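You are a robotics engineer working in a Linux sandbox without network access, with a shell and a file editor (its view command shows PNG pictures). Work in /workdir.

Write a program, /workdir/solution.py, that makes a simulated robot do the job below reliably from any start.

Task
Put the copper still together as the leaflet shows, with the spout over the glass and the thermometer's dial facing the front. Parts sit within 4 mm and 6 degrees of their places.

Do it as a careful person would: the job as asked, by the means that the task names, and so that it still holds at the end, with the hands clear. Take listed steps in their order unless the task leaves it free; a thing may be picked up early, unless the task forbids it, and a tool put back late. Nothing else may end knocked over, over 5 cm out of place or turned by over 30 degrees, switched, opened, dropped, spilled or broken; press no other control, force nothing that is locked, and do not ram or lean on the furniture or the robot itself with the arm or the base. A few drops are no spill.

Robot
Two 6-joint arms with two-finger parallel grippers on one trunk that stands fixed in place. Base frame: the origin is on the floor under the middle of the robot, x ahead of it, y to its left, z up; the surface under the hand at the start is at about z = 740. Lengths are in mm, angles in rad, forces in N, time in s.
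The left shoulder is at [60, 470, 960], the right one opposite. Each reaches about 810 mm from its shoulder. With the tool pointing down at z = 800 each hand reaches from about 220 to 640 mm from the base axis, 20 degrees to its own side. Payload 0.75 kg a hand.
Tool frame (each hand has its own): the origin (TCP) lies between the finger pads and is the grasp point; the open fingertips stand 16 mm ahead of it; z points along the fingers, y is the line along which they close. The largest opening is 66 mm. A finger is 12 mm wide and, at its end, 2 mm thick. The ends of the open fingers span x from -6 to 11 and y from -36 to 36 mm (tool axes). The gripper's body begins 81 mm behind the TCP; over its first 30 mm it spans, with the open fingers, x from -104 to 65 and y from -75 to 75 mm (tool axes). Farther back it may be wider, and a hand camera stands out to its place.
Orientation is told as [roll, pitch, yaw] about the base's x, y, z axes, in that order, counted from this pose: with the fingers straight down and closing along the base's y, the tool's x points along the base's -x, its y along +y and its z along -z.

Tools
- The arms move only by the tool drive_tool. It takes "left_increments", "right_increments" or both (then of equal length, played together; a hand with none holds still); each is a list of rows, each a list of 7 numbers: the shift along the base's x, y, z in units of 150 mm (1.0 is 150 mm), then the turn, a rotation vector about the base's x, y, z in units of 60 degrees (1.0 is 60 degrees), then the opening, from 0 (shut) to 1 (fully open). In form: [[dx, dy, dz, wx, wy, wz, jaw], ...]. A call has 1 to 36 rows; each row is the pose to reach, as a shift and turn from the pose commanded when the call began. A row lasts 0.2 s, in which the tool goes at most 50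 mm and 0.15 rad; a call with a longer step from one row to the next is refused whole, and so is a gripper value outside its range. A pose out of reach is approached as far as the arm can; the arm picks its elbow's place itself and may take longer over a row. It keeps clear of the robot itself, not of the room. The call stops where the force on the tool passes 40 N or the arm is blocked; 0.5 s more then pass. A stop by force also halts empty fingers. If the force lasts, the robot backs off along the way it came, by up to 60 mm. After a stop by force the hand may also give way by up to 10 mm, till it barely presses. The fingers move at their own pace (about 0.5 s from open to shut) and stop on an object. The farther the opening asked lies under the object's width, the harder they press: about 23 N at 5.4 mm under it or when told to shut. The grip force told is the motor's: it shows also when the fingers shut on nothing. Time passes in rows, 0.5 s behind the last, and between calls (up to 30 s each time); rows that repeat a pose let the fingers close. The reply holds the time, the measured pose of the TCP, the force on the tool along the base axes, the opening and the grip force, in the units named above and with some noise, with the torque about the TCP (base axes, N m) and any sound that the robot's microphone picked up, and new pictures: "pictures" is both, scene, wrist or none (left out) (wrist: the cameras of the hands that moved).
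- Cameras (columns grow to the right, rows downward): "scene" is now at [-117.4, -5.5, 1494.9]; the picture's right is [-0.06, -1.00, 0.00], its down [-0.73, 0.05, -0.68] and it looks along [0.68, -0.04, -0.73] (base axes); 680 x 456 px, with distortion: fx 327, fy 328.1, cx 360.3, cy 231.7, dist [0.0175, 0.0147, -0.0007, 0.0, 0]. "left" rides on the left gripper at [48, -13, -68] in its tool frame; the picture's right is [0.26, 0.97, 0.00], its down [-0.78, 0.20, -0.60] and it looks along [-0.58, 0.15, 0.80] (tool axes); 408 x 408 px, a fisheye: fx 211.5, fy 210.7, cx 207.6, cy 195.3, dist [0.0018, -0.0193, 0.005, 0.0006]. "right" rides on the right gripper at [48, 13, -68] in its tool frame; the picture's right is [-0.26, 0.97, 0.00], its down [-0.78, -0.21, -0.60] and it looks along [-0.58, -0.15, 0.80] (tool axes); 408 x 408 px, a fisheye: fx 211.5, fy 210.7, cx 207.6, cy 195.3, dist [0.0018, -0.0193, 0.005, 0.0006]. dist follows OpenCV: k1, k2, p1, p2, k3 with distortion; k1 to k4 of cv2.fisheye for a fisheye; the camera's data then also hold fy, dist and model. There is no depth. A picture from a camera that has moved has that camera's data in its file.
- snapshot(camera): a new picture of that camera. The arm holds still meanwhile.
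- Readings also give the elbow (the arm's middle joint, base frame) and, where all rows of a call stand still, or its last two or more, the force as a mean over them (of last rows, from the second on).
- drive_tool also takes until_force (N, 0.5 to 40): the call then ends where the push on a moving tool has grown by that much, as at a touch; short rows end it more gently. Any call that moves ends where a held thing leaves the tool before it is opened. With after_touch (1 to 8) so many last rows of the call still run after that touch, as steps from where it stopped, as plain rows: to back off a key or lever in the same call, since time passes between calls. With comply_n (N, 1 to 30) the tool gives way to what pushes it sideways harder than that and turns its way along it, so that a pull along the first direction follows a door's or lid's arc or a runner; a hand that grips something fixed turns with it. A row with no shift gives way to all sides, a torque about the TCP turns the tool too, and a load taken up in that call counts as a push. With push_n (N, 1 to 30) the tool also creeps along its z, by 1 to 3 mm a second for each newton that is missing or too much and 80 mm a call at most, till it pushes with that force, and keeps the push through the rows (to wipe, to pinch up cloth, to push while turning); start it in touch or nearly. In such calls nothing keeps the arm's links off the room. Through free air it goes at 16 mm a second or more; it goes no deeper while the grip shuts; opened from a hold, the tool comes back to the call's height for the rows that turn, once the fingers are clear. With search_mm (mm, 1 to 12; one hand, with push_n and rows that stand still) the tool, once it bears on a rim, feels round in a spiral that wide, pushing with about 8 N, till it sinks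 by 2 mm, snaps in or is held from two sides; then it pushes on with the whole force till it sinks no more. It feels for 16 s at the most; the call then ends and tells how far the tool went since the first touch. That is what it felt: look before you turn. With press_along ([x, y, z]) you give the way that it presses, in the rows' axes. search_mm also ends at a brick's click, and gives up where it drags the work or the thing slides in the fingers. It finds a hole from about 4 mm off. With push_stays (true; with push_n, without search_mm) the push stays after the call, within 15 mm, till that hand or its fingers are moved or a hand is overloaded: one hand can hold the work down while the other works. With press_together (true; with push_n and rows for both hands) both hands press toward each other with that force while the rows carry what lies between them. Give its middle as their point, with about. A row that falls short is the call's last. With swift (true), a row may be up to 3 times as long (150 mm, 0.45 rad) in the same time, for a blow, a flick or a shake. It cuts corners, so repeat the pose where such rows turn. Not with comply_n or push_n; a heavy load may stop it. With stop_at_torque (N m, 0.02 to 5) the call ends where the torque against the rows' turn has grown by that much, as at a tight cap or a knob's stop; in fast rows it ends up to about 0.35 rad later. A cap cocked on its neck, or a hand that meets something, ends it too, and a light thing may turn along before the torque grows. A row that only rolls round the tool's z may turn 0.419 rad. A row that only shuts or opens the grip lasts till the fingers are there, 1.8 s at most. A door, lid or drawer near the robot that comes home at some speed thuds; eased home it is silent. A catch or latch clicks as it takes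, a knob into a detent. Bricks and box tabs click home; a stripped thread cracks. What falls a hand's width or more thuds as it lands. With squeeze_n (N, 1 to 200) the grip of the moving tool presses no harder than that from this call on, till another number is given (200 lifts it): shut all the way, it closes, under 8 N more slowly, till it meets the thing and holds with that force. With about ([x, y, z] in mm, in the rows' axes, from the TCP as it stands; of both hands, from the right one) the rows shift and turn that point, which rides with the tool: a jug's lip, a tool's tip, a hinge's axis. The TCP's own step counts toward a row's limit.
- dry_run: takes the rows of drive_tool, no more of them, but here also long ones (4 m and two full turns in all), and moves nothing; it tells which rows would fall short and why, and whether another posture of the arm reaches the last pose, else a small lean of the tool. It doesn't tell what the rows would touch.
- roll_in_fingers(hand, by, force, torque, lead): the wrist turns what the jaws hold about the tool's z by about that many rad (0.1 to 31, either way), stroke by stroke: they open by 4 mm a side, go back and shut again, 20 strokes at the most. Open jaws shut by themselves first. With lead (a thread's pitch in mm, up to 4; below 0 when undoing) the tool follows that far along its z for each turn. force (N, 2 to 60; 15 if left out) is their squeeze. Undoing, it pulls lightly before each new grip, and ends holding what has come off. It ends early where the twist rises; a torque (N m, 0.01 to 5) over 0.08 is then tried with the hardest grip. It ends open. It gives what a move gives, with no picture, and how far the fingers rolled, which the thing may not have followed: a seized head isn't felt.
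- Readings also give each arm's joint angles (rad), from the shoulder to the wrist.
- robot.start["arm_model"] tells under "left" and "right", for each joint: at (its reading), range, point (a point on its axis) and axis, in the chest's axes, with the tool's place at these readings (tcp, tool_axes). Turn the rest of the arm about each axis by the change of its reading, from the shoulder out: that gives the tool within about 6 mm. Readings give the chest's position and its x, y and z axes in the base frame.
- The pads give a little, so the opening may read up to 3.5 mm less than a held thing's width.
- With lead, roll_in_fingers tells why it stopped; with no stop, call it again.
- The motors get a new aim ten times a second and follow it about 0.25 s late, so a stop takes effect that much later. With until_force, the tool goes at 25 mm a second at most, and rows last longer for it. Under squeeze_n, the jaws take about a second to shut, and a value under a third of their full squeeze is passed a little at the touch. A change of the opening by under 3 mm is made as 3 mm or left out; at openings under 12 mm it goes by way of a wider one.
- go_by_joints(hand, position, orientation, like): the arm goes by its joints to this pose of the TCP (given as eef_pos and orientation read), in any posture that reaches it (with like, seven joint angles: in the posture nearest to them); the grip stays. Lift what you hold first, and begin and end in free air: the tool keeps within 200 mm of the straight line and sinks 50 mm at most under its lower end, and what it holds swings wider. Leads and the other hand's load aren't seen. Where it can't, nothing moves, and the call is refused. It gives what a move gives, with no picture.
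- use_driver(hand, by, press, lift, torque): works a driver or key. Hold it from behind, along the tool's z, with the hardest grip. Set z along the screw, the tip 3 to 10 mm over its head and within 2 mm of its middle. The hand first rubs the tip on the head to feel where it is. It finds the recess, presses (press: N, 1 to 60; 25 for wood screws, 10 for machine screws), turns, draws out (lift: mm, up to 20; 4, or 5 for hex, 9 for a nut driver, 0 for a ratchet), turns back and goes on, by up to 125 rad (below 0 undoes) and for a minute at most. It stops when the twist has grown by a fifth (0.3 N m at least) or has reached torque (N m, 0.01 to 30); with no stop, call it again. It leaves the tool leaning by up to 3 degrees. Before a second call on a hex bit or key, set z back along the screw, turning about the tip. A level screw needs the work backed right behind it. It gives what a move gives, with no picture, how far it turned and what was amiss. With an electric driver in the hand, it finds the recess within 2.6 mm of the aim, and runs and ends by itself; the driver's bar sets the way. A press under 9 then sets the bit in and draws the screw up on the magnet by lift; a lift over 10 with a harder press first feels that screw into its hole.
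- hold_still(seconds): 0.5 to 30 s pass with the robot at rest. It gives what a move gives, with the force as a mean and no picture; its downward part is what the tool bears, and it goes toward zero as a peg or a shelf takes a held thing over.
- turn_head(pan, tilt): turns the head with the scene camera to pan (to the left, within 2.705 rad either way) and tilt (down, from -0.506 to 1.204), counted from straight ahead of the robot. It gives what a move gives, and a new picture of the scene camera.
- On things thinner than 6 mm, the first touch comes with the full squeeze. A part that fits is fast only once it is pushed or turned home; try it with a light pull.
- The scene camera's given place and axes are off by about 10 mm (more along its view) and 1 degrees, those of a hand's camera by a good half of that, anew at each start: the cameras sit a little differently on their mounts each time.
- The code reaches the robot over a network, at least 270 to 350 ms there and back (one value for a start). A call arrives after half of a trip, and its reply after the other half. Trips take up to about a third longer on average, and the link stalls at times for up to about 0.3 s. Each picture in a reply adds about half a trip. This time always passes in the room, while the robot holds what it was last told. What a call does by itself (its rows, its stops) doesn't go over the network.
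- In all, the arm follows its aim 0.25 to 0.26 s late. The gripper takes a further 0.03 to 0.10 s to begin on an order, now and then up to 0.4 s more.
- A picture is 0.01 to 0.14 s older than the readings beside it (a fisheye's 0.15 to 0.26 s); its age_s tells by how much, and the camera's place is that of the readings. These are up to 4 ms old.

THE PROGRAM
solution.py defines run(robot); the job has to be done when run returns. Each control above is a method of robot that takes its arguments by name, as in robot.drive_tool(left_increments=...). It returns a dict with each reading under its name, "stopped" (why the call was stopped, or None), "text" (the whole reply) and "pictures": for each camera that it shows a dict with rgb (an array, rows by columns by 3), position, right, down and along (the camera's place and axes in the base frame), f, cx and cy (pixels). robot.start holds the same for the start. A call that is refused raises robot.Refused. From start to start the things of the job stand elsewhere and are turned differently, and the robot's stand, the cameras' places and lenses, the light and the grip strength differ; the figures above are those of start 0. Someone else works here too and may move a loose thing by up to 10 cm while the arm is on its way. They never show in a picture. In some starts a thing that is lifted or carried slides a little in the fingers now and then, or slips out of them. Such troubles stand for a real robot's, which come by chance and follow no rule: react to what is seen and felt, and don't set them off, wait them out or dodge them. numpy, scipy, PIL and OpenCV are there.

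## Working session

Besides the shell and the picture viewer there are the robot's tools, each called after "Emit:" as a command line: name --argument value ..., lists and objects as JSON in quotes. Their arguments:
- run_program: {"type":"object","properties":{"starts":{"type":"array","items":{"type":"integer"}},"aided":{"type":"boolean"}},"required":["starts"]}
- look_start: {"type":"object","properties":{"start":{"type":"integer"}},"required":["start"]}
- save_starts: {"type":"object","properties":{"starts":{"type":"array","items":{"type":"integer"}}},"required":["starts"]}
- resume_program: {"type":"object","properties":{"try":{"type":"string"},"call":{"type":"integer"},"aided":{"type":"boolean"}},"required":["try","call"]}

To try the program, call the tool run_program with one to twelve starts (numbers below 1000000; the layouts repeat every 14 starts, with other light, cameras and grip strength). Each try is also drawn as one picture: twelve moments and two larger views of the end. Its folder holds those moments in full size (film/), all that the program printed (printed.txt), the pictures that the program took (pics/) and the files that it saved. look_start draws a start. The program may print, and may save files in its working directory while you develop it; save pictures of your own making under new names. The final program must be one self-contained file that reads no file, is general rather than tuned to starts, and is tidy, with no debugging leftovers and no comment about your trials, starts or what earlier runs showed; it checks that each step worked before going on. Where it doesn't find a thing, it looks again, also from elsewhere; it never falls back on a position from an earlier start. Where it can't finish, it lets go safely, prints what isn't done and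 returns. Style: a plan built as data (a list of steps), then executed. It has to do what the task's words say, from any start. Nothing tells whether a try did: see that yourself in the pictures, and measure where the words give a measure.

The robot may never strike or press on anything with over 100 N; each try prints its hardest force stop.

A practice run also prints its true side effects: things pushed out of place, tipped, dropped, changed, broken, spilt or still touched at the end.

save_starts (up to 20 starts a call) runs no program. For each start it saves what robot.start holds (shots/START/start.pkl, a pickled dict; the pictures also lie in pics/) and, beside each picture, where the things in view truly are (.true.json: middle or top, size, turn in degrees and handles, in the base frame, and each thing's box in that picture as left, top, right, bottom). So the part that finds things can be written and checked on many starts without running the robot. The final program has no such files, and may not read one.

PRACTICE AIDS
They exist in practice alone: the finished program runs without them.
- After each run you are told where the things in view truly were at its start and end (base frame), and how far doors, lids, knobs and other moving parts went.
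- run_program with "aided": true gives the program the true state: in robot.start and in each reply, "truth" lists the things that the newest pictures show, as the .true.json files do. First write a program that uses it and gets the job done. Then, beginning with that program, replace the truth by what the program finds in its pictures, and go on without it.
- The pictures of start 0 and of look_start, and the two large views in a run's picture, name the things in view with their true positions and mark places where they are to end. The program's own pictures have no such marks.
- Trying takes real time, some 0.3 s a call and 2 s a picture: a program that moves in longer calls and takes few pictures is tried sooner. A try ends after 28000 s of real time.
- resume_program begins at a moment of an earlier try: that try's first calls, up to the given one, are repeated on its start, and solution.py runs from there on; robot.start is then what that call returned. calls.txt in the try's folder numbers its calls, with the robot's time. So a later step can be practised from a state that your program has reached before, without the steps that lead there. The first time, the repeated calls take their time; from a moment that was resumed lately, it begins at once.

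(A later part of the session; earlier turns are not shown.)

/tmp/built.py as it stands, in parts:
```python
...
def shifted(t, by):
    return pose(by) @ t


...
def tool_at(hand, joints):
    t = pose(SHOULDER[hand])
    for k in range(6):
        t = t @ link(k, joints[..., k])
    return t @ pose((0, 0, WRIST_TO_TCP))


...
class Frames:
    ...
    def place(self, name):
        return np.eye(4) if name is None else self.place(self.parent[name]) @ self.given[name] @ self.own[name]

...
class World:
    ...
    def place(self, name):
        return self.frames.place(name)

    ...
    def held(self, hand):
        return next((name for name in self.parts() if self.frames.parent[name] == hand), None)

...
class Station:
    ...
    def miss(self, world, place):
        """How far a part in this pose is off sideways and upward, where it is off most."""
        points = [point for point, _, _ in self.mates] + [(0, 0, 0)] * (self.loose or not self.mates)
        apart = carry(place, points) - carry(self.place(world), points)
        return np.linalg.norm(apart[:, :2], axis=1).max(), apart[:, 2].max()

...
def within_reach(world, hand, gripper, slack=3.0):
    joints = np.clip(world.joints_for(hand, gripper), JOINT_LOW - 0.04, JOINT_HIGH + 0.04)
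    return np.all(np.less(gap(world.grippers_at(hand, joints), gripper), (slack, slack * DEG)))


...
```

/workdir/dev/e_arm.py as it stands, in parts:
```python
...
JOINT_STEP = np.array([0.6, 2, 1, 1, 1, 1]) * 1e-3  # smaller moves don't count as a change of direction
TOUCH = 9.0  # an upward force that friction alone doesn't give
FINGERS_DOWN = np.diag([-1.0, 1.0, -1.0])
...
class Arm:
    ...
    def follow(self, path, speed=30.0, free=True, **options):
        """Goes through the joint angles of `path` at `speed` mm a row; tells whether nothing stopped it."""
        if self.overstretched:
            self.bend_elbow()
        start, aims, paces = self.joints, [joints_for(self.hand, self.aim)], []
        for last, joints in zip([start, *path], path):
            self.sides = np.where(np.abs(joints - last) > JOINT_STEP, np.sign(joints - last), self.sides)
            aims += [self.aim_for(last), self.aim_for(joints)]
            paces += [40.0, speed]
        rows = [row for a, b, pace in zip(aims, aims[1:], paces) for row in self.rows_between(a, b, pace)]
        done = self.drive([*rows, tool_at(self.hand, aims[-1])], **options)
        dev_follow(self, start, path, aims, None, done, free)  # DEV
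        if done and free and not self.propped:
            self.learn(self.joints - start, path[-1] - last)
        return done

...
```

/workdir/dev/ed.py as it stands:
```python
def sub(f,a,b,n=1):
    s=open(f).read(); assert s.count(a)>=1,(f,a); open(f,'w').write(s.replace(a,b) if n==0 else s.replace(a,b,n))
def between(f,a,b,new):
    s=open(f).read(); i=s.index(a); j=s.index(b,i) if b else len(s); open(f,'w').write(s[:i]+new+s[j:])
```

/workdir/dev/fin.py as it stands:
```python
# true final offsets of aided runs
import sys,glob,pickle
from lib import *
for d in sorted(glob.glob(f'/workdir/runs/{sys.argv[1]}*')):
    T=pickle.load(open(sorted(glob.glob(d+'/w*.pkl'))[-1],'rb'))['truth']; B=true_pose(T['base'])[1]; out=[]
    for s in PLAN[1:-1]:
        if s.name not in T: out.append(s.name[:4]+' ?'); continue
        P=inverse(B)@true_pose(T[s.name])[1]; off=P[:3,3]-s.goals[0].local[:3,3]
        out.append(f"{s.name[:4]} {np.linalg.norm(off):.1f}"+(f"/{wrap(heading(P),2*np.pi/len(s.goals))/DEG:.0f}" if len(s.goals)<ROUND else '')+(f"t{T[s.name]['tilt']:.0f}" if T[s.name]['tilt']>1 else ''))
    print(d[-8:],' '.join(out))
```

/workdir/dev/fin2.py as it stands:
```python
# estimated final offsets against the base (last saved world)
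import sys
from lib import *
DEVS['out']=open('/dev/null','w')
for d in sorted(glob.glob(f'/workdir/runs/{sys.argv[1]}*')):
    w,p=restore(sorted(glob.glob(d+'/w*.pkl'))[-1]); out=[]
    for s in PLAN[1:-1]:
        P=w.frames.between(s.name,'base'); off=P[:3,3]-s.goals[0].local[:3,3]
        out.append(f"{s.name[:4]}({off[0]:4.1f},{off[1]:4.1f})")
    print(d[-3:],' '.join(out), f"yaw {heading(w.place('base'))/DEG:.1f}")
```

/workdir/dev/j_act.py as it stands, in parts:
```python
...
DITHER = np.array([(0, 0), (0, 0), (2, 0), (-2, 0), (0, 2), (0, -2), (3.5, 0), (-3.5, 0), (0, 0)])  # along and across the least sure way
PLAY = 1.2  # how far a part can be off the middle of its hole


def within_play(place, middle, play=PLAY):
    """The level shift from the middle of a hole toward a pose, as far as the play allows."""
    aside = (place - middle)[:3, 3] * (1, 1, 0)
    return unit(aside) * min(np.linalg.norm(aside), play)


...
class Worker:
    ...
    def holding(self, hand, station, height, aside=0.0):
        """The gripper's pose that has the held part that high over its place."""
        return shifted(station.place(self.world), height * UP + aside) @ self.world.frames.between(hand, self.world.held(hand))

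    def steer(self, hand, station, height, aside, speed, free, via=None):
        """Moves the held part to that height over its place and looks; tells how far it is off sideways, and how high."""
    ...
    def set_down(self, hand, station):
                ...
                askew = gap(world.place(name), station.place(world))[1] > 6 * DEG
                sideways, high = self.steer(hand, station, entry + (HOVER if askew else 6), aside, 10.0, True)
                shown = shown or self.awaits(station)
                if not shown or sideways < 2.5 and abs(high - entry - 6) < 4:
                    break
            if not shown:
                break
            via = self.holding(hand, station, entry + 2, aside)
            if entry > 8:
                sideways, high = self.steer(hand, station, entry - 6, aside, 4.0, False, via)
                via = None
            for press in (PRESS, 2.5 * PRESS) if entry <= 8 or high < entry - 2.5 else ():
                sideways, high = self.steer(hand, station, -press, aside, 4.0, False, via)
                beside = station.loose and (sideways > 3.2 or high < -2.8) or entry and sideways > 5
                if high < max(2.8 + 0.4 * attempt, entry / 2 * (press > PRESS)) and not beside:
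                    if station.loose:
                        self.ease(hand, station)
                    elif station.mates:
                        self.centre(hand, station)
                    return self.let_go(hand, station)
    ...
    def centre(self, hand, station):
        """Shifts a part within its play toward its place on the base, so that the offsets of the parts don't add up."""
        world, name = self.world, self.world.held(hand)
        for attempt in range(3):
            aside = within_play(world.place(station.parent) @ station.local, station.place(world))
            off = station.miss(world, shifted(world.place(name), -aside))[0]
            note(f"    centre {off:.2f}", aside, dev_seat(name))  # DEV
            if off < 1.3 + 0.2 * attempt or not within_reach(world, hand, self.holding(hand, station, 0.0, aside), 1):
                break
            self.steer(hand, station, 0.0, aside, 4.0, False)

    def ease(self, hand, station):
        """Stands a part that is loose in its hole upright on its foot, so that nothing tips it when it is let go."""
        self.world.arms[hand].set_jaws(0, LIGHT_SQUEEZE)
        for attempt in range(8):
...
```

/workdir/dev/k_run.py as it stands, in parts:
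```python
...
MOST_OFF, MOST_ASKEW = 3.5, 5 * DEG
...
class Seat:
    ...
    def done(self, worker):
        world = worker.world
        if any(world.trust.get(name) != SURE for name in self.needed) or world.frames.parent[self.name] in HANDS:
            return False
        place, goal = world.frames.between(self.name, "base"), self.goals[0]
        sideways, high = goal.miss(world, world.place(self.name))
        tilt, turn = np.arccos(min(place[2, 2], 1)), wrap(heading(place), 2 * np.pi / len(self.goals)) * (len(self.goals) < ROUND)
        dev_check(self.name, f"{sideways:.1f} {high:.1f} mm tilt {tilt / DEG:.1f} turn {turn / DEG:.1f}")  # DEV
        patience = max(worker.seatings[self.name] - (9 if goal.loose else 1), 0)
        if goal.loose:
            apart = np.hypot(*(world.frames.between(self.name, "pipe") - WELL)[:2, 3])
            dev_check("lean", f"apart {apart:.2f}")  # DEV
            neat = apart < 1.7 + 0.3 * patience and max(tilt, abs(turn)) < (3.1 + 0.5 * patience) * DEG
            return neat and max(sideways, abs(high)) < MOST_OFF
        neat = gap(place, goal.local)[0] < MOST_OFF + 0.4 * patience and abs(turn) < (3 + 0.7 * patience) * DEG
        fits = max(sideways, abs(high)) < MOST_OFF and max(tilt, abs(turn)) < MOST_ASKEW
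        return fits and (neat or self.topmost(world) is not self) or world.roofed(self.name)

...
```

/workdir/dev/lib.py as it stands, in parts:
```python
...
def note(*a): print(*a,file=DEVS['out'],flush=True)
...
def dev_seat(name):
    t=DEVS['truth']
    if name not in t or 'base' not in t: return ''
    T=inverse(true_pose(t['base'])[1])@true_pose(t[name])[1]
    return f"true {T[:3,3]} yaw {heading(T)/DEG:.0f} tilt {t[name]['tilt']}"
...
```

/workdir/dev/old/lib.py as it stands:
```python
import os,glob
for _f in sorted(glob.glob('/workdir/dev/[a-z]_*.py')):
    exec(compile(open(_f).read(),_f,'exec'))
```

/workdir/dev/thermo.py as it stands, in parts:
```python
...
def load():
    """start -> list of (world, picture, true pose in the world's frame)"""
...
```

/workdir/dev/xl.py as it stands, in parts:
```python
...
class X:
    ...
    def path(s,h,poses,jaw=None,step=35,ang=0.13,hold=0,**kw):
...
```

View /workdir/pics/s.png

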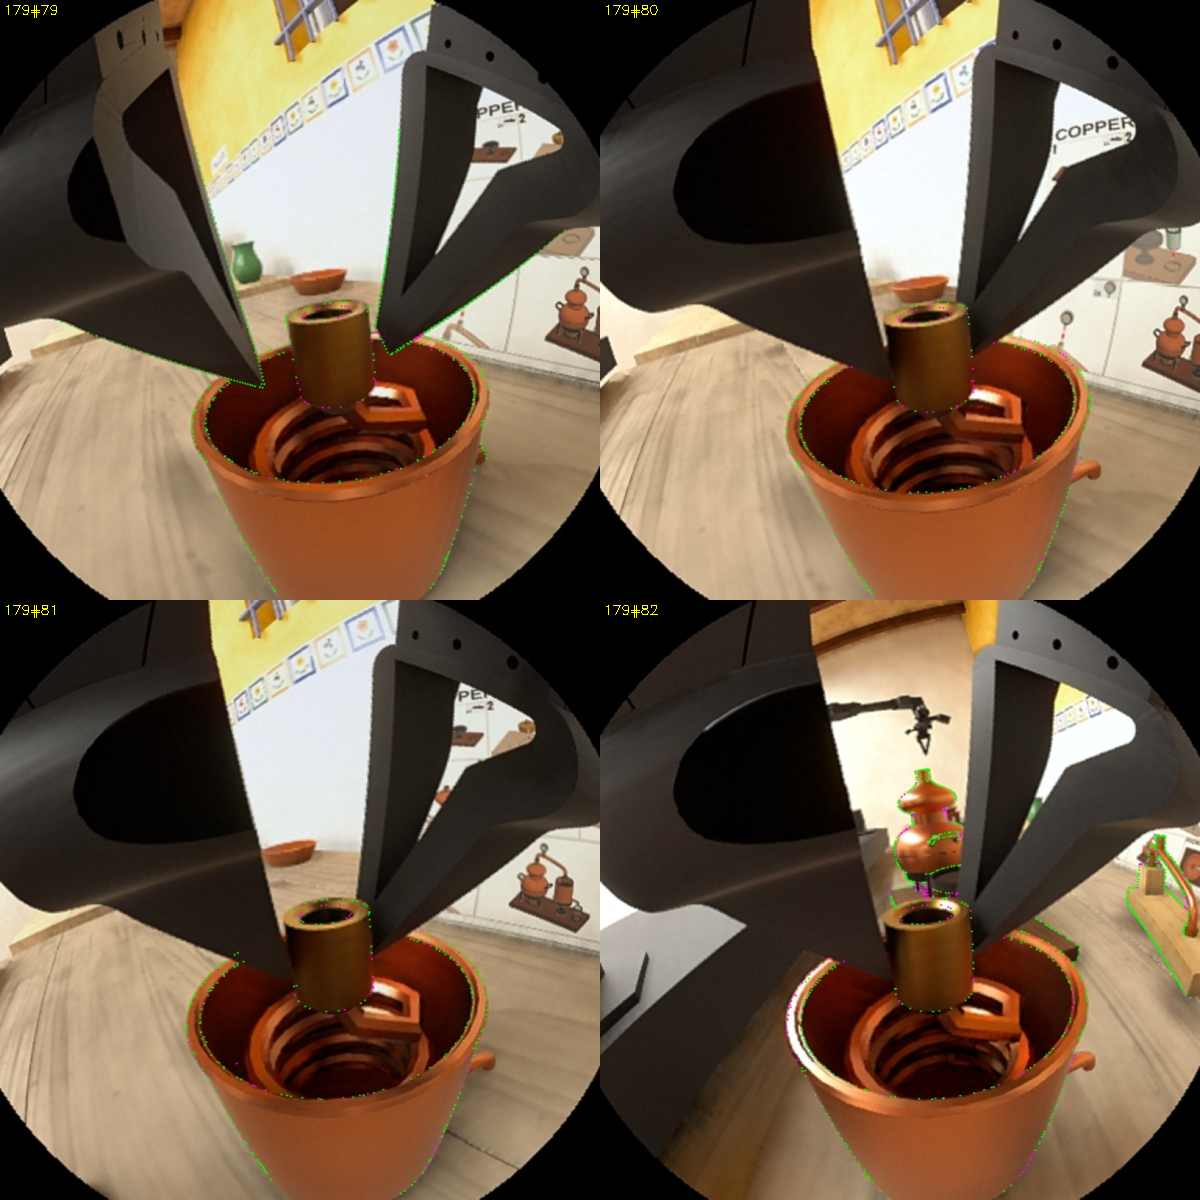

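```bash
cd /workdir/dev; cat > t85.py <<'E'
from lib import *
np.set_printoptions(precision=3,suppress=True,linewidth=200)
rows=[]
for d in sorted(glob.glob('/workdir/runs/0[23]*_start*')):
    if not os.path.exists(d+'/raw.pkl') or d.split('/')[-1][:3] in('027',): continue
    try: raw,F=pickle.load(open(d+'/raw.pkl','rb'))
    except Exception: continue
    for f in F:
        if f.get('held') in('bucket','pot','head') and f['free'] and f['start'][1]>0.8 and f['path'][-1][1]<f['start'][1]-0.015:
            t=tool_at(f['hand'],f['start']); r=np.hypot(*(t[:3,3]-SHOULDER[f['hand']])[:2])
            rows.append((f['held'],round(r),d[-12:],f['call'],f['done'],len(f['path']),round(f['start'][1],2),round(f['start'][2],2),round(f['end'][1]-f['path'][-1][1],3),round(f['end'][2]-f['path'][-1][2],3)))
for r in sorted(rows):
    if r[0]!='head' and r[1]>640: print(r)
E
python t85.py | tail -60
```

```text
('bucket', 650, '/022_start90', 193, True, 13, np.float64(0.89), np.float64(0.63), np.float64(-0.004), np.float64(0.005))
('bucket', 657, '/023_start94', 220, True, 2, np.float64(0.82), np.float64(0.92), np.float64(0.011), np.float64(0.002))
('bucket', 662, '033_start179', 202, True, 1, np.float64(0.91), np.float64(0.92), np.float64(0.011), np.float64(-0.032))
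('bucket', 666, '033_start179', 204, True, 16, np.float64(0.9), np.float64(0.85), np.float64(-0.01), np.float64(-0.009))
('bucket', 678, '031_start152', 193, True, 1, np.float64(0.96), np.float64(0.76), np.float64(0.012), np.float64(-0.012))
('bucket', 678, '031_start152', 194, True, 13, np.float64(0.95), np.float64(0.68), np.float64(-0.002), np.float64(-0.004))
('bucket', 678, '032_start166', 229, True, 13, np.float64(0.92), np.float64(0.73), np.float64(0.003), np.float64(-0.007))
('bucket', 678, '033_start180', 244, True, 13, np.float64(0.95), np.float64(0.76), np.float64(0.002), np.float64(-0.006))
('bucket', 679, '026_start110', 194, True, 12, np.float64(0.94), np.float64(0.71), np.float64(0.0), np.float64(0.003))
('bucket', 679, '032_start166', 228, True, 1, np.float64(0.94), np.float64(0.78), np.float64(0.004), np.float64(0.005))
('bucket', 680, '026_start110', 193, True, 1, np.float64(0.96), np.float64(0.76), np.float64(0.001), np.float64(0.009))
('bucket', 680, '031_start152', 191, True, 2, np.float64(0.99), np.float64(0.79), np.float64(0.009), np.float64(0.017))
('bucket', 680, '032_start166', 226, True, 2, np.float64(0.96), np.float64(0.83), np.float64(0.011), np.float64(0.003))
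('bucket', 681, '026_start109', 202, True, 17, np.float64(1.02), np.float64(0.67), np.float64(0.002), np.float64(0.005))
('bucket', 681, '033_start180', 241, True, 2, np.float64(0.98), np.float64(0.81), np.float64(0.015), np.float64(0.001))
('bucket', 682, '026_start110', 191, True, 2, np.float64(0.98), np.float64(0.8), np.float64(0.013), np.float64(0.002))
('bucket', 682, '032_start165', 217, True, 17, np.float64(1.02), np.float64(0.67), np.float64(-0.003), np.float64(0.002))
('bucket', 684, '/023_start96', 224, True, 12, np.float64(0.98), np.float64(0.72), np.float64(0.003), np.float64(0.003))
('bucket', 684, '031_start151', 218, True, 1, np.float64(1.05), np.float64(0.66), np.float64(-0.001), np.float64(-0.015))
('bucket', 685, '/021_start81', 199, True, 18, np.float64(1.02), np.float64(0.65), np.float64(0.003), np.float64(-0.002))
('bucket', 686, '/023_start96', 222, True, 2, np.float64(1.0), np.float64(0.77), np.float64(0.011), np.float64(-0.0))
('bucket', 686, '031_start151', 220, True, 17, np.float64(1.03), np.float64(0.64), np.float64(-0.005), np.float64(-0.003))
('bucket', 687, '/021_start81', 196, True, 2, np.float64(1.03), np.float64(0.72), np.float64(0.019), np.float64(-0.008))
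('bucket', 687, '/023_start95', 203, True, 17, np.float64(1.04), np.float64(0.67), np.float64(0.0), np.float64(-0.0))
('bucket', 687, '032_start165', 216, True, 1, np.float64(1.05), np.float64(0.64), np.float64(0.002), np.float64(0.014))
('bucket', 687, '033_start179', 200, False, 16, np.float64(1.0), np.float64(0.72), np.float64(0.825), np.float64(-1.095))
('bucket', 688, '026_start109', 201, True, 1, np.float64(1.07), np.float64(0.59), np.float64(0.001), np.float64(0.008))
('bucket', 689, '032_start165', 214, True, 2, np.float64(1.07), np.float64(0.68), np.float64(0.019), np.float64(-0.007))
('bucket', 689, '032_start169', 198, True, 7, np.float64(0.9), np.float64(0.78), np.float64(0.003), np.float64(0.005))
('bucket', 690, '/023_start95', 200, True, 2, np.float64(1.07), np.float64(0.7), np.float64(0.015), np.float64(0.005))
('bucket', 690, '026_start109', 199, True, 2, np.float64(1.08), np.float64(0.66), np.float64(0.026), np.float64(-0.023))
('bucket', 690, '032_start169', 197, True, 1, np.float64(0.93), np.float64(0.86), np.float64(0.006), np.float64(0.001))
('bucket', 691, '026_start113', 198, True, 7, np.float64(0.91), np.float64(0.75), np.float64(0.006), np.float64(-0.008))
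('bucket', 691, '031_start151', 217, True, 1, np.float64(1.07), np.float64(0.6), np.float64(0.026), np.float64(0.003))
('bucket', 691, '033_start179', 197, True, 2, np.float64(1.03), np.float64(0.77), np.float64(0.015), np.float64(0.0))
('bucket', 692, '026_start113', 197, True, 1, np.float64(0.95), np.float64(0.82), np.float64(-0.001), np.float64(0.015))
('bucket', 692, '031_start151', 215, True, 2, np.float64(1.08), np.float64(0.67), np.float64(0.017), np.float64(-0.004))
('bucket', 692, '031_start155', 212, True, 1, np.float64(0.95), np.float64(0.82), np.float64(0.007), np.float64(-0.007))
('bucket', 692, '032_start169', 195, True, 2, np.float64(0.97), np.float64(0.89), np.float64(0.01), np.float64(0.001))
('bucket', 693, '026_start113', 195, True, 2, np.float64(0.98), np.float64(0.86), np.float64(0.016), np.float64(-0.008))
('bucket', 693, '031_start155', 210, True, 2, np.float64(0.98), np.float64(0.86), np.float64(0.012), np.float64(0.004))
('bucket', 693, '031_start155', 213, True, 6, np.float64(0.92), np.float64(0.73), np.float64(-0.005), np.float64(0.012))
('pot', 644, '033_start171', 179, True, 2, np.float64(0.85), np.float64(0.86), np.float64(0.009), np.float64(0.006))
('pot', 645, '/022_start87', 136, True, 1, np.float64(0.88), np.float64(0.78), np.float64(0.003), np.float64(0.016))
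('pot', 647, '/022_start87', 134, True, 1, np.float64(0.89), np.float64(0.72), np.float64(0.01), np.float64(-0.005))
('pot', 665, '/025_start98', 173, True, 12, np.float64(0.82), np.float64(0.96), np.float64(-0.011), np.float64(-0.028))
('pot', 686, '/025_start98', 218, True, 1, np.float64(0.93), np.float64(0.79), np.float64(0.005), np.float64(0.005))
('pot', 687, '/025_start98', 216, True, 1, np.float64(0.94), np.float64(0.79), np.float64(0.017), np.float64(-0.016))
('pot', 697, '/025_start98', 171, False, 14, np.float64(0.93), np.float64(0.79), np.float64(0.481), np.float64(-1.088))
```

```bash
cd /workdir/dev; grep -H STOP ../runs/02[1-6]*/out.txt | grep -v "held thing" | cut -c1-200; cat > t86.py <<'E'
import pickle,numpy as np
np.set_printoptions(precision=1,suppress=True,linewidth=200)
raw,F=pickle.load(open('/workdir/runs/025_start98/raw.pkl','rb'))
for c,k,kw,r in raw:
    if 168<=c<=173:
        h='right' if 'right_increments' in kw else 'left'
        print(c,k,r.get('clock'),r.get(h+'_eef_pos'),r.get(h+'_contact_force'),r.get(h+'_width'),r.get(h+'_joint angles'),r.get('stopped'))
        if c==171:
            a=np.array(kw[h+'_increments']); print((a[:10]*[150,150,150,60,60,60,1]))
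E
python t86.py
```

```text
../runs/023_start96/out.txt:STOP right stopped in row 1 (right hand): the force on the tool passed its limit at 72 N (the readings are from after the stop); the commanded pose is now the measured one 
../runs/025_start98/out.txt:STOP left stopped in row 7 (left hand): the arm was blocked; the commanded pose is now the measured one []
168 drive_tool 463.3 [350.3, -164.1, 890.4] [1.1, -2.4, 0.9] 52.0 [1.166, 0.935, 0.0, 0.784, -0.12, 0.756, 0.047] None
169 snapshot None None None None None None
170 snapshot None None None None None None
171 drive_tool 467.4 [356.4, -126.3, 896.1] [-4.6, 10.2, -3.4] 52.0 [1.173, 0.826, 0.0, 0.955, -0.302, 0.785, 0.328] stopped in row 7 (left hand): the arm was blocked; the commanded pose is now the measured one
[[ 0.4 -1.6 35.9 -2.3 -0.8 -0.1  0. ]
 [ 0.2  0.3 65.1 -2.3 -0.8  0.2  0. ]
 [ 0.7  1.1 60.3 -2.1 -0.8  0.4  0. ]
 [ 4.9 16.4 69.8 -2.3 -0.8  5.2  0. ]
 [ 8.3 32.7 79.5 -2.8 -1.   9.8  0. ]
 [10.8 43.5 79.  -2.9 -1.  13.1  0. ]
 [13.  54.4 78.8 -3.2 -1.1 16.4  0. ]
 [14.8 65.5 78.8 -3.6 -1.2 19.6  0. ]
 [14.7 67.4 77.6 -3.  -1.1 19.8  0. ]
 [16.6 79.1 77.1 -3.1 -1.1 23.4  0. ]]
172 snapshot None None None None None None
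173 drive_tool 475.6 [348.5, 291.4, 874.3] [0.0, -1.8, -0.4] 52.0 [0.935, 0.305, 0.0, 2.026, -0.731, 1.236, 2.328] None
```

```bash
cd /workdir/dev; python fin.py 033 2>&1 | cut -c1-250; grep -n "centre\|check pot\|check trivet\|released\|opened\|to -3\|to -7" ../runs/033_start174/out.txt | sed -n 1,34p | cut -c1-200; cat t81.py
```

```text
start171 burn 0.5 triv 1.1/0 pot 1.5/0 head 2.4 glas 1.3 buck 1.2/-1 pipe 2.4/-1 ther 2.2/-1
start172 burn 1.1 triv 3.0/0 pot 1.1/0 head 1.8 glas 0.7 buck 1.9/-1 pipe 2.0/0 ther 2.8/3
start173 burn 1.4 triv 0.8/0 pot 1.1/0 head 1.5 glas 1.7 buck 0.5/-1 pipe 0.0/0 ther 1.0/-1t3
start174 burn 1.9 triv 2.5/0 pot 3.9/-1 head 4.2 glas 1.9 buck 1.9/-1 pipe 2.4/-1 ther 4.2/0t3
start175 burn 1.5 triv 1.0/0 pot 1.5/1 head 2.0 glas 1.4 buck 1.4/0 pipe 2.1/0 ther 1.8/2
start176 burn 2.2 triv 1.5/1 pot 0.5/0 head 0.5 glas 1.8 buck 0.8/0 pipe 0.5/1 ther 0.9/1
start177 burn 1.4 triv 1.2/0 pot 0.6/0 head 0.6 glas 1.1 buck 1.4/1 pipe 2.2/0 ther 2.1/-1
start178 burn 0.2 triv 0.6/0 pot 1.1/-2 head 1.5 glas 1.2 buck 1.7/0 pipe 2.8/0 ther 2.8/0
start179 burn 0.8 triv 1.1/0 pot 0.8/0 head 0.8 glas 0.7 buck 1.4/0 pipe 1.5/0 ther 0.8/0
start180 burn 1.4 triv 1.4/0 pot 0.5/0 head 1.0 glas 1.6 buck 1.3/-1 pipe 1.0/0 ther 1.2/-2
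58:    to -3.0 [0. 0. 0.] off [0.  0.5 0.2] [-1.3, 1.8, 9.1] true [-85.    1.8  16.5] yaw 49 tilt 0
59:    opened true [-84.    1.6  16.5] yaw 49 tilt 0
61:    released true [-84.    1.6  16.5] yaw 49 tilt 0
62:  check trivet 431.1 -8.1 mm tilt 0.2 turn 26.9 true [286.7 218.8   0.5] yaw 147 tilt 0
64:  check trivet 431.1 -8.1 mm tilt 0.2 turn 26.9 true [286.7 218.8   0.5] yaw 147 tilt 0
79:    to -3.0 [0. 0. 0.] off [ 1.1  0.4 -0.2] [-1.2, 0.7, 6.7] true [-82.3   1.6   8.5] yaw 120 tilt 0
80:    opened true [-82.3   1.6   8.5] yaw 120 tilt 0
82:    released true [-82.3   1.6   8.5] yaw 120 tilt 0
83:  check pot 230.6 -58.3 mm tilt 0.2 turn 78.9 true [ 14.6 209.6   0.5] yaw 78 tilt 0
85:  check pot 230.6 -58.3 mm tilt 0.2 turn 78.9 true [ 14.6 209.6   0.5] yaw 78 tilt 0
100:    to -3.0 [0. 0. 0.] off [ 1.6  1.1 -0.3] [3.0, -3.0, 12.0] true [-82.8   2.4  58.5] yaw 180 tilt 0
101:    centre 3.12 [-1.  -0.6 -0. ] true [-82.8   2.4  58.5] yaw 180 tilt 0
104:    centre 3.09 [-1.  -0.6 -0. ] true [-81.9   2.2  58.5] yaw 180 tilt 0
107:    centre 3.08 [-1.  -0.6 -0. ] true [-82.8   2.4  58.5] yaw 180 tilt 0
110:    opened true [-82.8   2.4  58.5] yaw 179 tilt 0
112:    released true [-82.8   2.4  58.5] yaw 179 tilt 0
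118:  check pot 2.2 0.1 mm tilt 0.7 turn -0.2 true [-82.8   2.4  58.5] yaw 179 tilt 0
138:    to -3.0 [0. 0. 0.] off [0.6 0.3 1.3] [5.2, -5.4, 14.3] true [-82.8   2.4 134.5] yaw 136 tilt 0
139:    centre 1.78 [-0.5 -1.1 -0. ] true [-82.8   2.4 134.5] yaw 136 tilt 0
142:    centre 2.12 [-0.3 -1.2 -0. ] true [-82.7   3.4 134.5] yaw 136 tilt 1
145:    centre 1.99 [-0.1 -1.2 -0. ] true [-82.7   3.4 135.5] yaw 136 tilt 1
148:    opened true [-83.8   2.6 134.5] yaw 136 tilt 0
150:    released true [-83.8   2.6 134.5] yaw 136 tilt 0
172:    to -3.0 [0. 0. 0.] off [0.4 0.2 0.4] [-8.6, -6.9, 6.5] true [130.7  -1.7  16.5] yaw 79 tilt 1
173:    opened true [130.7  -1.7  16.5] yaw 79 tilt 0
175:    released true [131.7  -1.9  16.5] yaw 79 tilt 0
201:    to -3.0 [0. 0. 0.] off [ 0.9  1.1 -0.2] [6.0, 4.3, 10.2] true [56.8  0.9 72.5] yaw -1 tilt 0
202:    opened true [56.8  0.9 72.5] yaw -1 tilt 0
204:    released true [56.8  0.9 72.5] yaw -1 tilt 0
224:    to -3.0 [0. 0. 0.] off [ 0.6  1.5 -0. ] [3.1, 3.0, 12.1] true [-12.6   3.2 165. ] yaw -1 tilt 1
225:    centre 2.82 [-0.4 -1.1 -0. ] true [-12.6   3.2 165. ] yaw -1 tilt 1
228:    centre 0.49 [-0.4 -1.1 -0. ] true [-14.    1.4 165. ] yaw -1 tilt 1
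229:    opened true [-14.    1.4 164. ] yaw -1 tilt 0
231:    released true [-14.    1.4 164. ] yaw -1 tilt 0
from lib import *
import re,sys
DEVS['out']=open('/dev/null','w')
name=sys.argv[1]; step=[s for s in PLAN[1:-1] if s.name==name][0]; g=step.goals[0]
for d in sorted(glob.glob('/workdir/runs/032_*')+glob.glob('/workdir/runs/031_*')):
    L=open(d+'/out.txt').read().split('\n'); last=None; on=False; marks=[]
    for l in L:
        if l.startswith('   #'): last=int(l.split()[0][1:])
        if f'plan {name}' in l: on=True; marks=[]
        if on and 'opened' in l: marks.append(last)
        if on and 'released' in l: marks.append(last); on=False
    fs=sorted(glob.glob(d+'/w*.pkl')); out=[]
    if '152' in d: continue
    for n in [marks[0]-1,*marks,marks[-1]+12,int(fs[-1][-7:-4])]:
        w,p=restore(f'{d}/w{n:03d}.pkl')
        if p.fisheye: w.look(p.eye.split()[0],name)
        B=inverse(w.place('base')); a=(B@w.place(name))[:3,3]-g.local[:3,3]; m=(B@g.place(w))[:3,3]-g.local[:3,3]
        out.append(f'({a[0]:4.1f},{a[1]:4.1f},{a[2]:4.1f})')
    print(d[-3:],' '.join(out),f'mate({m[0]:4.1f},{m[1]:4.1f})')
```

```bash
cd /workdir; sed -n 1,221p dev/d_parts.py | cut -c1-220
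```

```text
# ---------------------------------------------------------------- the gripper

FINGERTIP, MAX_OPENING = 16.0, 66.0
TAKING, LEAVING = 16.0, 8.0  # how much wider than a part the jaws are opened
PUSHING = 12.0  # the opening with which the fingers push a part
FULL_SQUEEZE, LIGHT_SQUEEZE = 200, 3
FINGERS_AT = np.array([2.5, 0.0, 0.0])  # the gripper's frame, midway along the fingertips' width, from the TCP
PINCH = pose((0, 0, FINGERTIP - 6))
LENS_AT = np.array([45.5, 0.0, -68.0])
PALM = Shape(box("robot", (-106, 63), (-75, 75), (-125, -81)), box("robot", (-60, 45), (-45, 45), (-230, -125)),
             box("robot", (40, 68), (-30, 30), (-81, -72)))
PLATFORM = Shape(box("robot", (-100, 170), (-560, 560), (TABLE_Z, 880)))


@functools.lru_cache(32)
def jaws(width):
    """The two fingers in the gripper's frame."""
    blade = [(-5.3, 0, 16), (5.3, 0, 16), (-8.5, 2, 16), (4.4, 2, 16),
             (-31, 6.9, -58), (26.4, 6.9, -58), (-19, 31.3, -58), (20.2, 31.3, -58)]
    root = [(x, y, z) for x, z in ((15, -44), (28, -55), (28, -62), (22, -80), (-12, -80), (-12, -50)) for y in (7, 28)]
    pieces = []
    for side, (corners, sharp_from) in itertools.product((1, -1), ((blade, -38), (root, 0))):
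        piece = block("robot", (np.array(corners) + (0, width / 2, 0)) * (1, side, 1))
        piece.creases = piece.creases[piece.creases[:, 0, 2] > sharp_from]
        pieces.append(piece)
    return Shape(*pieces)


@functools.lru_cache(32)
def gripper_points(width):
    """Points on the gripper, densest at the fingertips, and the extra room that each should have."""
    fine, coarse = jaws(width).cloud(5.0)[0], jaws(width).cloud(10.0)[0]
    points = np.r_[fine[fine[:, 2] > -15], coarse[coarse[:, 2] <= -15], PALM.cloud(24.0)[0]]
    return points, np.minimum(0.07 * (FINGERTIP - points[:, 2]), 10)


def opening_for(width, slack):
    return np.minimum(np.round(width) + slack, MAX_OPENING)


def pinches(centre, axis, width, closing, beyond=7.0, drawback=0.0, step=8):
    """Grips that close along `closing`, lean by every angle to `axis` and reach that far beyond `centre`."""
    grips = []
    for side, lean in itertools.product((1, -1), np.arange(0, 360, step) * DEG):
        y = side * unit(closing)
        z = rot_exp(lean * y) @ -unit(axis)
        grips.append((pose(np.array(centre) + (beyond - FINGERTIP) * z, np.c_[np.cross(y, z), y, z]), width, drawback))
    return grips


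def bar_pinches(centre, axis, width, beyond=7.0, drawback=0.0):
    closings = [rot_exp(a * unit(axis)) @ (0, 1, 0) for a in np.arange(0, 180, 10) * DEG]
    return [grip for closing in closings for grip in pinches(centre, axis, width, closing, beyond, drawback)]


# ---------------------------------------------------------------- the kit

ROUND = 36
LEG_ANGLES = np.array([90, 210, 330]) * DEG
PIN_X = 70.15


class Part:
    """A thing's shape, its symmetry about its own z, its grips, the other sides that it can rest on,
    the points on or under it that the hand's camera should see while it is held, how far closing fingers may turn it,
    the frame about whose z it can turn almost unseen, and the side from which that turn shows best."""

    def __init__(self, pieces, symmetry=1, pinches=(), downs=(), marks=(), swivel=0, axis=None, telltale=None):
        self.shape, self.symmetry, self.pinches, self.marks = Shape(*pieces), symmetry, pinches, np.array(marks, float)
        self.swivels, self.axis, self.telltale = np.unique([-swivel, 0, swivel]) * DEG, axis, telltale
        self.cloud, self.paint = self.shape.cloud(np.clip(self.shape.radius / 22, 1.5, 3.5))
        self.coarse = self.cloud[thin_out(self.cloud, np.clip(self.shape.radius / 8, 4, 10))]
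        self.rests = [self.resting(down) for down in ((0, 0, -1), *downs)]

    def grips(self):
        """Poses of the gripper in the part's frame that leave it room, with their widths and drawbacks."""
        places, widths, drawbacks = (np.array(column) for column in zip(*self.pinches))
        room = np.full(len(places), FAR)
        for width in np.unique(widths):
            some = widths == width
            for opening in (opening_for(width, LEAVING), opening_for(width, TAKING)):
                points, pad = gripper_points(opening)
                room[some] = np.minimum(room[some], (self.shape.distance(carry_all(places[some], points)) - pad / 2).min(1))
        places, widths, drawbacks = places[room > 1.2], widths[room > 1.2], drawbacks[room > 1.2]
        return places, widths, drawbacks, np.array([self.hidden(place, width) for place, width in zip(places, widths)])

    def hidden(self, grip, width):
        """The share of the marks that the camera can't see in this grip."""
        if not len(self.marks):
            return 0.0
        eye = carry(grip, LENS_AT)
        rays = unit(self.marks - eye)
        depth = cast_all([(self.shape, np.eye(4)), (jaws(round(width)), grip)], eye, rays)[0]
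        return np.mean((depth < np.linalg.norm(self.marks - eye, axis=1) - 10) | (rays @ unit(grip[:3, 3] - eye) < 0.62))

    def likest(self, place, other):
        """The pose that looks the same as `place` and is turned most like `other`."""
        turn = place[:3, :3].T @ other[:3, :3]
        spin = np.arctan2(turn[1, 0] - turn[0, 1], turn[0, 0] + turn[1, 1])
        return place @ pose(rot=rot_z(spin if self.symmetry == ROUND else spin - wrap(spin, 2 * np.pi / self.symmetry)))

    def turns(self, place, step):
        """The turns about the vertical, that many degrees apart, that make the part look different."""
        return np.arange(0, 360 / (self.symmetry if place[2, 2] > 0.95 else 1), step) * DEG

    def tumbles(self):
        """The part on the table as it may lean on something after a fall: with every side down, but not balanced on its top."""
        spins = lambda tilt: np.linspace(0, 2 * np.pi / self.symmetry, int(16 * np.sin(tilt) / self.symmetry) + 1, False)
        places = [self.resting(around(spin, np.sin(tilt), -np.cos(tilt))) for tilt in np.arange(0, 181, 20) * DEG for spin in spins(tilt)]
        height = lambda place: carry(place, self.cloud)[:, 2].mean()
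        return [place for place in places if place[2, 2] > -0.85 or height(place) < height(places[0])]

    def resting(self, down):
        rot = turn_onto(down, -UP)
        return pose((0, 0, TABLE_Z - np.min(self.shape.faces @ rot[2])), rot)


def wall_pinches(radius, z, width, angles, beyond, drawback=0.0):
    return [grip for a in angles for grip in pinches(around(a, radius, z), UP, width, around(a), beyond, drawback)]


def make_base():
    holes = [lathe(("pit", (0, 16.2), (5, 16.3)), ("pit", (0, 16.4))).at(pose(around(a, 53.2) - (85, 0, 0)))
             for a in LEG_ANGLES]
    pedestal = lathe(("iron", (0, 16.3), (23.9, 16.3)), ("iron", (23.9, 17)), ("iron", (7.7, 32.5)),
                     ("iron", (7.7, 68.7)), ("iron", (44.8, 68.7)), ("iron", (44.8, 79.3)),
                     ("iron", (41.3, 79.3)), ("iron", (41.3, 73)), ("iron", (0, 73)))
    return Part([box("walnut", (-165.1, 165.1), (-72.1, 72.1), (0, 16.3)), *holes, pedestal.at(pose((55.1, 0, 0))),
                 hoop("brass", 27.2, 3.2, (-85, 0, 19)), hoop("brass", 19.8, 3.2, (131.3, 0, 19))])


def make_burner():
    body = lathe(("brass", (0, 0), (23.95, 0)), ("brass", (23.95, 16.7)), ("brass", (5.4, 25.1)),
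                 ("brass", (5.4, 29.9)), ("brass", (3.2, 29.9)), ("steel", (3.2, 34)), ("steel", (0, 34)))
    grips = bar_pinches((0, 0, 13), UP, 47.9, 4.5) + bar_pinches((0, 0, 17), UP, 47.9, 5.5, 1.5)
    return Part([body], ROUND, grips + bar_pinches((0, 0, 31), UP, 12.0, 2.0, 5.0), [(1, 0, 0)])


def make_trivet():
    band = lathe(("iron", (46.3, 42), (50.1, 42)), ("iron", (50.1, 57.6)), ("iron", (46.3, 57.6)),
                 ("iron", (46.3, 42)), ("iron", (46.4, 42)))
    legs = [rod("iron", 3.55, 0, 54.5).at(pose(around(a, 53.4))) for a in LEG_ANGLES]
    angles = (LEG_ANGLES[:, None] + np.arange(24, 97, 12) * DEG).ravel()
    grips = wall_pinches(48.2, 51, 3.8, angles, 7.0) + wall_pinches(48.2, 47, 3.8, angles, 4.0, 2.0)
    grips += [grip for a in LEG_ANGLES for grip in pinches(around(a, 53.4, 24), UP, 7.1, around(a + 90 * DEG), 6.0, 4.0)]
    return Part([band, *legs], 3, grips, [(0, -0.95, -0.29)])


def make_pot():
    body = lathe(("copper", (0, 0), (36.5, 0)),
                 ("copper", (53.3, 6.7), (60.85, 32), (57.15, 50), (42.4, 64.9), (26.5, 70.5)),
                 ("copper", (26.5, 87.6)), ("copper", (23.2, 87.6)), ("hollow", (23.2, 60)), ("hollow", (0, 60)))
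    loop = rounded([(50, -18.2, 45.15), (78.85, -18.2, 58.35), (78.85, 18.2, 58.35), (50, 18.2, 45.15)], 14.7)
    handles = [tube("brass", 2.75, loop, (-13.2, 0, 28.85)).at(pose(rot=rot_z(a))) for a in (0, np.pi)]
    return Part([body, *handles], 2, bar_pinches((0, 0, 81), UP, 52.6, 6), axis=np.eye(4), telltale=(0, 0, 1))


def make_head():
    body = lathe(("copper", (0, 0), (21.1, 0)), ("copper", (21.1, 18.9)),
                 ("copper", (38.4, 20), (44.1, 30), (37.2, 42), (20, 52), (11.7, 60.3)))
    return Part([body, socket(10.5, 6.45, 60.3, 77.9)], ROUND, bar_pinches((0, 0, 70), UP, 21), [(0.76, 0, -0.65)],
                [around(a, 60, -45) for a in np.arange(0, 360, 30) * DEG])


def make_glass():
    body = lathe(("glass", (0, 0), (16.5, 0)), ("glass", (19.7, 46)), ("glass", (18.2, 46)),
                 ("glass", (15, 5)), ("glass", (0, 5)))
    grips = bar_pinches((0, 0, 39), UP, 39) + wall_pinches(17.2, 48, 7.0, np.arange(0, 360, 10) * DEG, 6.3, 2.0)
    return Part([body, hoop("cobalt", 18.8, 2.8, (0, 0, 47.1))], ROUND, grips)


def make_bucket():
    body = lathe(("copper", (0, 0), (39.3, 0)), ("copper", (40.5, 82.3)), ("copper", (36.7, 82.3)),
                 ("hollow", (36.7, 50)), ("hollow", (0, 50)))
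    spout = tube("copper", 3.4, rounded([(36, 0, 16.1), (72.3, 0, 14.7), (77.9, 0, 3.1)], 5))
    return Part([body, hoop("copper", 38.8, 3.7, (0, 0, 82.3)), socket(10.65, 6.35, 82.2, 103.6), spout],
                1, bar_pinches((0, 0, 95), UP, 21.2) + bar_pinches((0, 0, 101), UP, 21.2, 6.0, 4.0),
                marks=[(55, 0, 16), (72, 0, 15)], axis=np.eye(4), telltale=(0.6, 0, 0.8))


def make_pipe():
    neck = [(-70.2, 54), (-70.1, 64), (-65, 73), (-53, 75.6), (-40, 74.6), (-10, 68.3), (20, 60.4), (48, 51.7),
            (61.1, 45.6), (68.9, 36), (70.2, 26), (70.2, 17.7)]
    ends = [lathe(round_end("brass", 5.45, z - 0.8), ("brass", (5.45, z + 12.4)), ("brass", (8.9, z + 12.4)),
                  ("brass", (8.9, z + 18.1)), ("brass", (0, z + 18.1))).at(pose((x, 0, 0)))
            for x, z in ((PIN_X, 0), (-PIN_X, 36.2))]
    grips = bar_pinches((-3, 0, 66.5), unit((1, 0, -0.255)), 11.9, 9) + bar_pinches((-40, 0, 89), UP, 13.3, 3.5, 1.0)
    grips += pinches((-40, 0, 89), UP, 13.3, (1, 0, 0), 0.5, 3.0)
    for x, z, slope, width, drawback in ((-3, 66.5, 14.5, 11.9, 3), (34, 56, 17, 11.9, 6), (62, 44.4, 42, 12.5, 9), (-63, 73.5, -30, 12.8, 9)):
        grips += pinches((x, 0, z), (0, 1, 0), width, rot_y(slope * DEG) @ UP, 3.5, drawback)
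    return Part([tube("copper", 5.95, [(x, 0, z) for x, z in neck]), *ends, socket(6.65, 2.85, 72, 95.4).at(pose((-40, 0, 0)))],
                1, grips, [(0, 1, 0), (0, -1, 0)], [(PIN_X, 0, 14), (-PIN_X, 0, 50)], axis=pose((-3, 0, 66.5), rot_y(104.3 * DEG)))


def make_thermometer():
    bevel = [(17.2, 2), (17.2, 4.9), (16.85, 5.75), (16, 6.1)]
    case = lathe(("steel", (0, -6.1), (16, -6.1)), ("chrome", *((r, -z) for r, z in bevel[-2::-1]), *bevel), ("steel", (0, 6.1)))
    stem = lathe(round_end("chrome", 2.1, -34), ("chrome", (2.1, -16)), ("chrome", (0, -16)))
    grips = pinches((0, 0, 0), UP, 11.4, (0, 1, 0), 5) + pinches((0, 0, 0), UP, 11.4, (0, 1, 0), -5, 1.0, 4)
    for a, beyond in itertools.product(np.arange(-60, 61, 15) * DEG, (2.0, 0.3)):
        grips += pinches((0, 0, 0), (0, 1, 0), 33.4, (np.cos(a), 0, np.sin(a)), beyond, 0.9 + a * a - 0.3 * beyond)
    return Part([case.at(pose(rot=rot_x(90 * DEG))), stem], 2, grips,
                [(0, 1, 0), (0, -1, 0), (0.89, 0, -0.46), (-0.89, 0, -0.46)], [(0, 0, z) for z in (-33, -29, -25)], 14,
                axis=pose(rot=rot_x(90 * DEG)))


def make_holder():
    return Part([box("pine", (-117.6, 117.6), (-32, 32), (0, 23.5)), box("pine", (-113.9, -81.9), (-16, 16), (23.5, 59.5))])


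def make_leaflet():
    return Part([block("paper", [(x + d, y, z) for x, z in ((0, 0), (120, 270)) for y in (-210, 210) for d in (0, 3)])])


KIT = {"leaflet": make_leaflet(), "base": make_base(), "pot": make_pot(), "bucket": make_bucket(), "head": make_head(),
       "holder": make_holder(), "burner": make_burner(), "glass": make_glass(), "trivet": make_trivet(),
       "pipe": make_pipe(), "thermometer": make_thermometer()}
```

```bash
cd /workdir/dev; python fin2.py 032 2>&1 | cut -c1-200; python fin2.py 033 2>&1 | cut -c1-200
```

```text
160 burn(-0.0,-0.1) triv( 0.8,-0.0) pot( 0.8, 1.9) head( 0.9, 1.9) glas( 1.0,-0.3) buck( 1.0,-0.4) pipe( 1.0, 1.8) ther( 1.6, 1.9) yaw 9.3
161 burn( 0.1, 1.0) triv(-1.0, 1.4) pot(-0.8, 2.6) head(-0.4, 2.5) glas(-1.1, 0.3) buck(-0.1, 0.4) pipe(-0.5, 0.4) ther(-0.6, 2.3) yaw -160.5
162 burn(-0.8, 0.3) triv(-1.0,-0.5) pot(-1.4, 0.7) head(-1.7, 0.4) glas( 0.4,-0.3) buck(-0.4,-0.3) pipe(-1.3, 0.7) ther(-1.7, 0.9) yaw -1.1
163 burn(-0.5, 0.7) triv(-0.3, 0.1) pot(-1.6,-0.4) head(-2.2,-0.8) glas(-0.7,-0.3) buck(-1.2, 0.1) pipe(-1.9,-1.1) ther(-1.1,-0.9) yaw -151.6
164 burn( 0.1,-0.3) triv(-0.7,-1.2) pot(-0.1,-1.8) head(-0.3,-2.2) glas(-0.6, 0.1) buck(-0.1, 0.4) pipe(-0.3,-1.0) ther( 0.7,-2.8) yaw -0.1
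165 burn(-0.0,-0.9) triv( 1.2, 1.0) pot( 1.4, 1.5) head( 0.8, 2.3) glas( 0.3,-0.1) buck(-0.1, 1.2) pipe( 0.7, 1.9) ther( 1.1, 0.8) yaw -75.2
166 burn(-1.1,-0.9) triv(-0.8, 1.1) pot(-1.9,-0.3) head(-1.7, 1.0) glas( 0.8, 0.0) buck(-0.6, 0.5) pipe(-1.3, 0.2) ther(-1.5,-0.2) yaw -59.2
167 burn(-0.9,-0.4) triv(-0.7,-0.4) pot(-2.3,-2.3) head(-2.2,-2.7) glas(-1.0, 0.1) buck(-1.0,-0.8) pipe(-2.1,-2.4) ther(-1.7,-2.7) yaw -97.7
168 burn( 0.0,-0.1) triv( 0.1, 0.7) pot(-0.2, 0.7) head(-0.6,-1.0) glas( 0.5, 0.4) buck(-0.5,-0.2) pipe(-1.4,-0.3) ther(-2.4,-0.6) yaw 86.5
169 burn( 0.2,-0.7) triv( 1.1, 0.4) pot( 1.6, 0.3) head( 0.8,-0.7) glas( 0.8,-0.2) buck( 0.3,-0.5) pipe( 0.1,-1.3) ther( 0.8,-1.0) yaw -26.9
170 burn( 0.6,-0.7) triv(-0.6,-0.3) pot( 1.6,-1.2) head( 1.1,-1.3) glas( 1.3,-0.3) buck(-0.4, 0.3) pipe(-0.3,-0.7) ther(-0.1,-1.8) yaw 1.2
171 burn(-0.1,-0.4) triv(-0.3,-0.0) pot( 0.7, 0.4) head( 0.8, 0.6) glas(-0.6,-0.6) buck( 0.3,-1.0) pipe( 1.5,-0.2) ther( 1.9, 0.2) yaw 160.8
172 burn( 0.1, 0.7) triv( 0.7,-0.4) pot( 0.3, 0.2) head( 0.9, 0.2) glas(-0.1,-1.0) buck( 0.4, 0.1) pipe( 2.1, 0.3) ther( 2.6, 1.3) yaw 175.4
173 burn( 0.3,-1.2) triv(-0.5,-0.4) pot(-0.5, 0.9) head(-0.2, 0.1) glas(-0.9, 0.4) buck( 1.0, 0.5) pipe(-0.1, 0.2) ther( 1.0,-1.0) yaw 89.2
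174 burn(-0.0, 0.3) triv( 1.1, 0.7) pot( 1.5, 1.8) head( 1.1, 2.0) glas( 0.2,-0.7) buck( 0.6, 0.5) pipe( 1.1, 1.3) ther( 2.2, 1.6) yaw 9.9
175 burn(-1.2,-0.4) triv(-1.1, 0.2) pot(-1.3,-0.7) head(-0.8,-1.3) glas(-0.7,-0.1) buck(-0.6, 0.1) pipe(-1.5,-1.5) ther(-1.8,-0.6) yaw -159.8
176 burn( 1.2,-0.6) triv( 0.4,-0.2) pot( 0.0, 1.4) head(-0.1, 0.4) glas( 0.9, 0.3) buck( 0.7,-0.1) pipe(-0.1, 0.5) ther(-0.3,-1.2) yaw -1.2
177 burn(-0.2, 1.1) triv( 0.2,-0.7) pot( 0.2,-0.9) head( 0.6,-0.5) glas(-0.5, 0.1) buck( 0.4,-0.3) pipe( 1.7,-1.2) ther( 1.8,-1.6) yaw -151.3
178 burn( 0.0,-0.1) triv(-0.3, 0.2) pot( 0.1,-1.3) head( 0.3,-0.8) glas( 0.5,-0.3) buck( 1.1,-0.4) pipe( 1.0,-1.1) ther( 1.2,-1.8) yaw 0.1
179 burn(-0.4, 0.1) triv( 0.3,-0.3) pot( 0.2,-1.5) head( 0.3,-1.0) glas( 1.1,-0.2) buck( 0.5,-0.7) pipe( 0.0,-0.5) ther(-0.1,-1.5) yaw -76.3
180 burn(-0.4, 1.1) triv( 0.8, 0.9) pot( 0.3,-1.1) head(-0.6,-0.4) glas( 0.1, 0.5) buck(-0.2, 1.0) pipe( 0.2, 0.1) ther( 0.8,-0.2) yaw -58.4
```

```bash
cd /workdir/dev; cat > e1.py <<'E'
from ed import *
sub('j_act.py','''        """Shifts a part within its play toward its place on the base, so that the offsets of the parts don't add up."""
        world, name = self.world, self.world.held(hand)
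        for attempt in range(3):
            aside = within_play(world.place(station.parent) @ station.local, station.place(world))
            off = station.miss(world, shifted(world.place(name), -aside))[0]
            note(f"    centre {off:.2f}", aside, dev_seat(name))  # DEV
            if off < 1.3 + 0.2 * attempt or not within_reach(world, hand, self.holding(hand, station, 0.0, aside), 1):
                break
            self.steer(hand, station, 0.0, aside, 4.0, False)
''','''        """Shifts a part within its play toward its place on the base, so that the offsets of the parts don't add up.
        A part in a deep hole slides there; one in a shallow seat is raised a little and set down anew."""
        world, name = self.world, self.world.held(hand)
        heights = (0.0,) if station.entry > DEEP else (4.0, -PRESS)
        for attempt in range(2 + len(heights)):
            aside = within_play(world.place(station.parent) @ station.local, station.place(world))
            off = station.miss(world, shifted(world.place(name), -aside))[0]
            note(f"    centre {off:.2f}", aside, dev_seat(name))  # DEV
            if off < 1.3 + 0.2 * attempt or not within_reach(world, hand, self.holding(hand, station, heights[0], aside), 1):
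                break
            for height in heights:
                self.steer(hand, station, height, aside, 4.0, False)
''')
sub('j_act.py','            if entry > 8:\n','            if entry > DEEP:\n')
sub('j_act.py','if entry <= 8 or high','if entry <= DEEP or high')
sub('j_act.py','PLAY = 1.2  # how far a part can be off the middle of its hole\n','PLAY = 1.2  # how far a part can be off the middle of its hole\nDEEP = 8.0  # a hole deeper than this is entered in two stages\n')
sub('e_arm.py','''            paces += [40.0, speed]
''','''            strained = not self.opening and max(last[1], joints[1]) > FAR_LEAN
            paces += [40.0, min(speed, 9.0) if strained else speed]
''')
sub('e_arm.py','TOUCH = 9.0','FAR_LEAN = 0.7  # with the shoulder leaning farther out than this, a load is moved slowly\nTOUCH = 9.0')
sub('k_run.py','neat = gap(place, goal.local)[0] < MOST_OFF + 0.4 * patience and','neat = gap(place, goal.local)[0] < 3.2 + 0.5 * patience and')
E
PYTHONPATH=. python e1.py; cat stub.sh; cat build.py; grep -n "opening = \|\.opening" e_arm.py j_act.py | cut -c1-160
```

```text
#!/bin/bash
# usage: stub.sh [resume file]
R=None; [ -n "$1" ] && R="'$1'"
cat > /workdir/solution.py <<EOF
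import sys
sys.path.insert(0,'/workdir/dev')
import lib
def run(robot):
    lib.dev_run(robot,resume=$R)
EOF
# build the self-contained program: build.py [target]
import glob,re,sys
out=[]
for f in sorted(glob.glob('/workdir/dev/[a-z]_*.py')):
    out+=[l for l in open(f).read().split('\n') if not l.rstrip().endswith('# DEV')]
s='\n'.join(out)
s=re.sub(r'\n{4,}','\n\n\n',s).strip()+'\n'
head=open('/workdir/dev/head.txt').read()
s=head+s
compile(s,'solution.py','exec')
assert 'note(' not in s and 'dev_' not in s and 'DEV' not in s
open(sys.argv[1] if len(sys.argv)>1 else '/workdir/solution.py','w').write(s)
print(len(s.split('\n')),'lines')
e_arm.py:75:        self.robot, self.hand, self.opening = robot, hand, MAX_OPENING
e_arm.py:109:            strained = not self.opening and max(last[1], joints[1]) > FAR_LEAN
e_arm.py:130:                      float(self.opening / MAX_OPENING)] for row in rows[:count]]
e_arm.py:162:        self.opening = np.clip(opening, 0, MAX_OPENING)
j_act.py:97:        if self.world.arms[hand].opening < MAX_OPENING:
```

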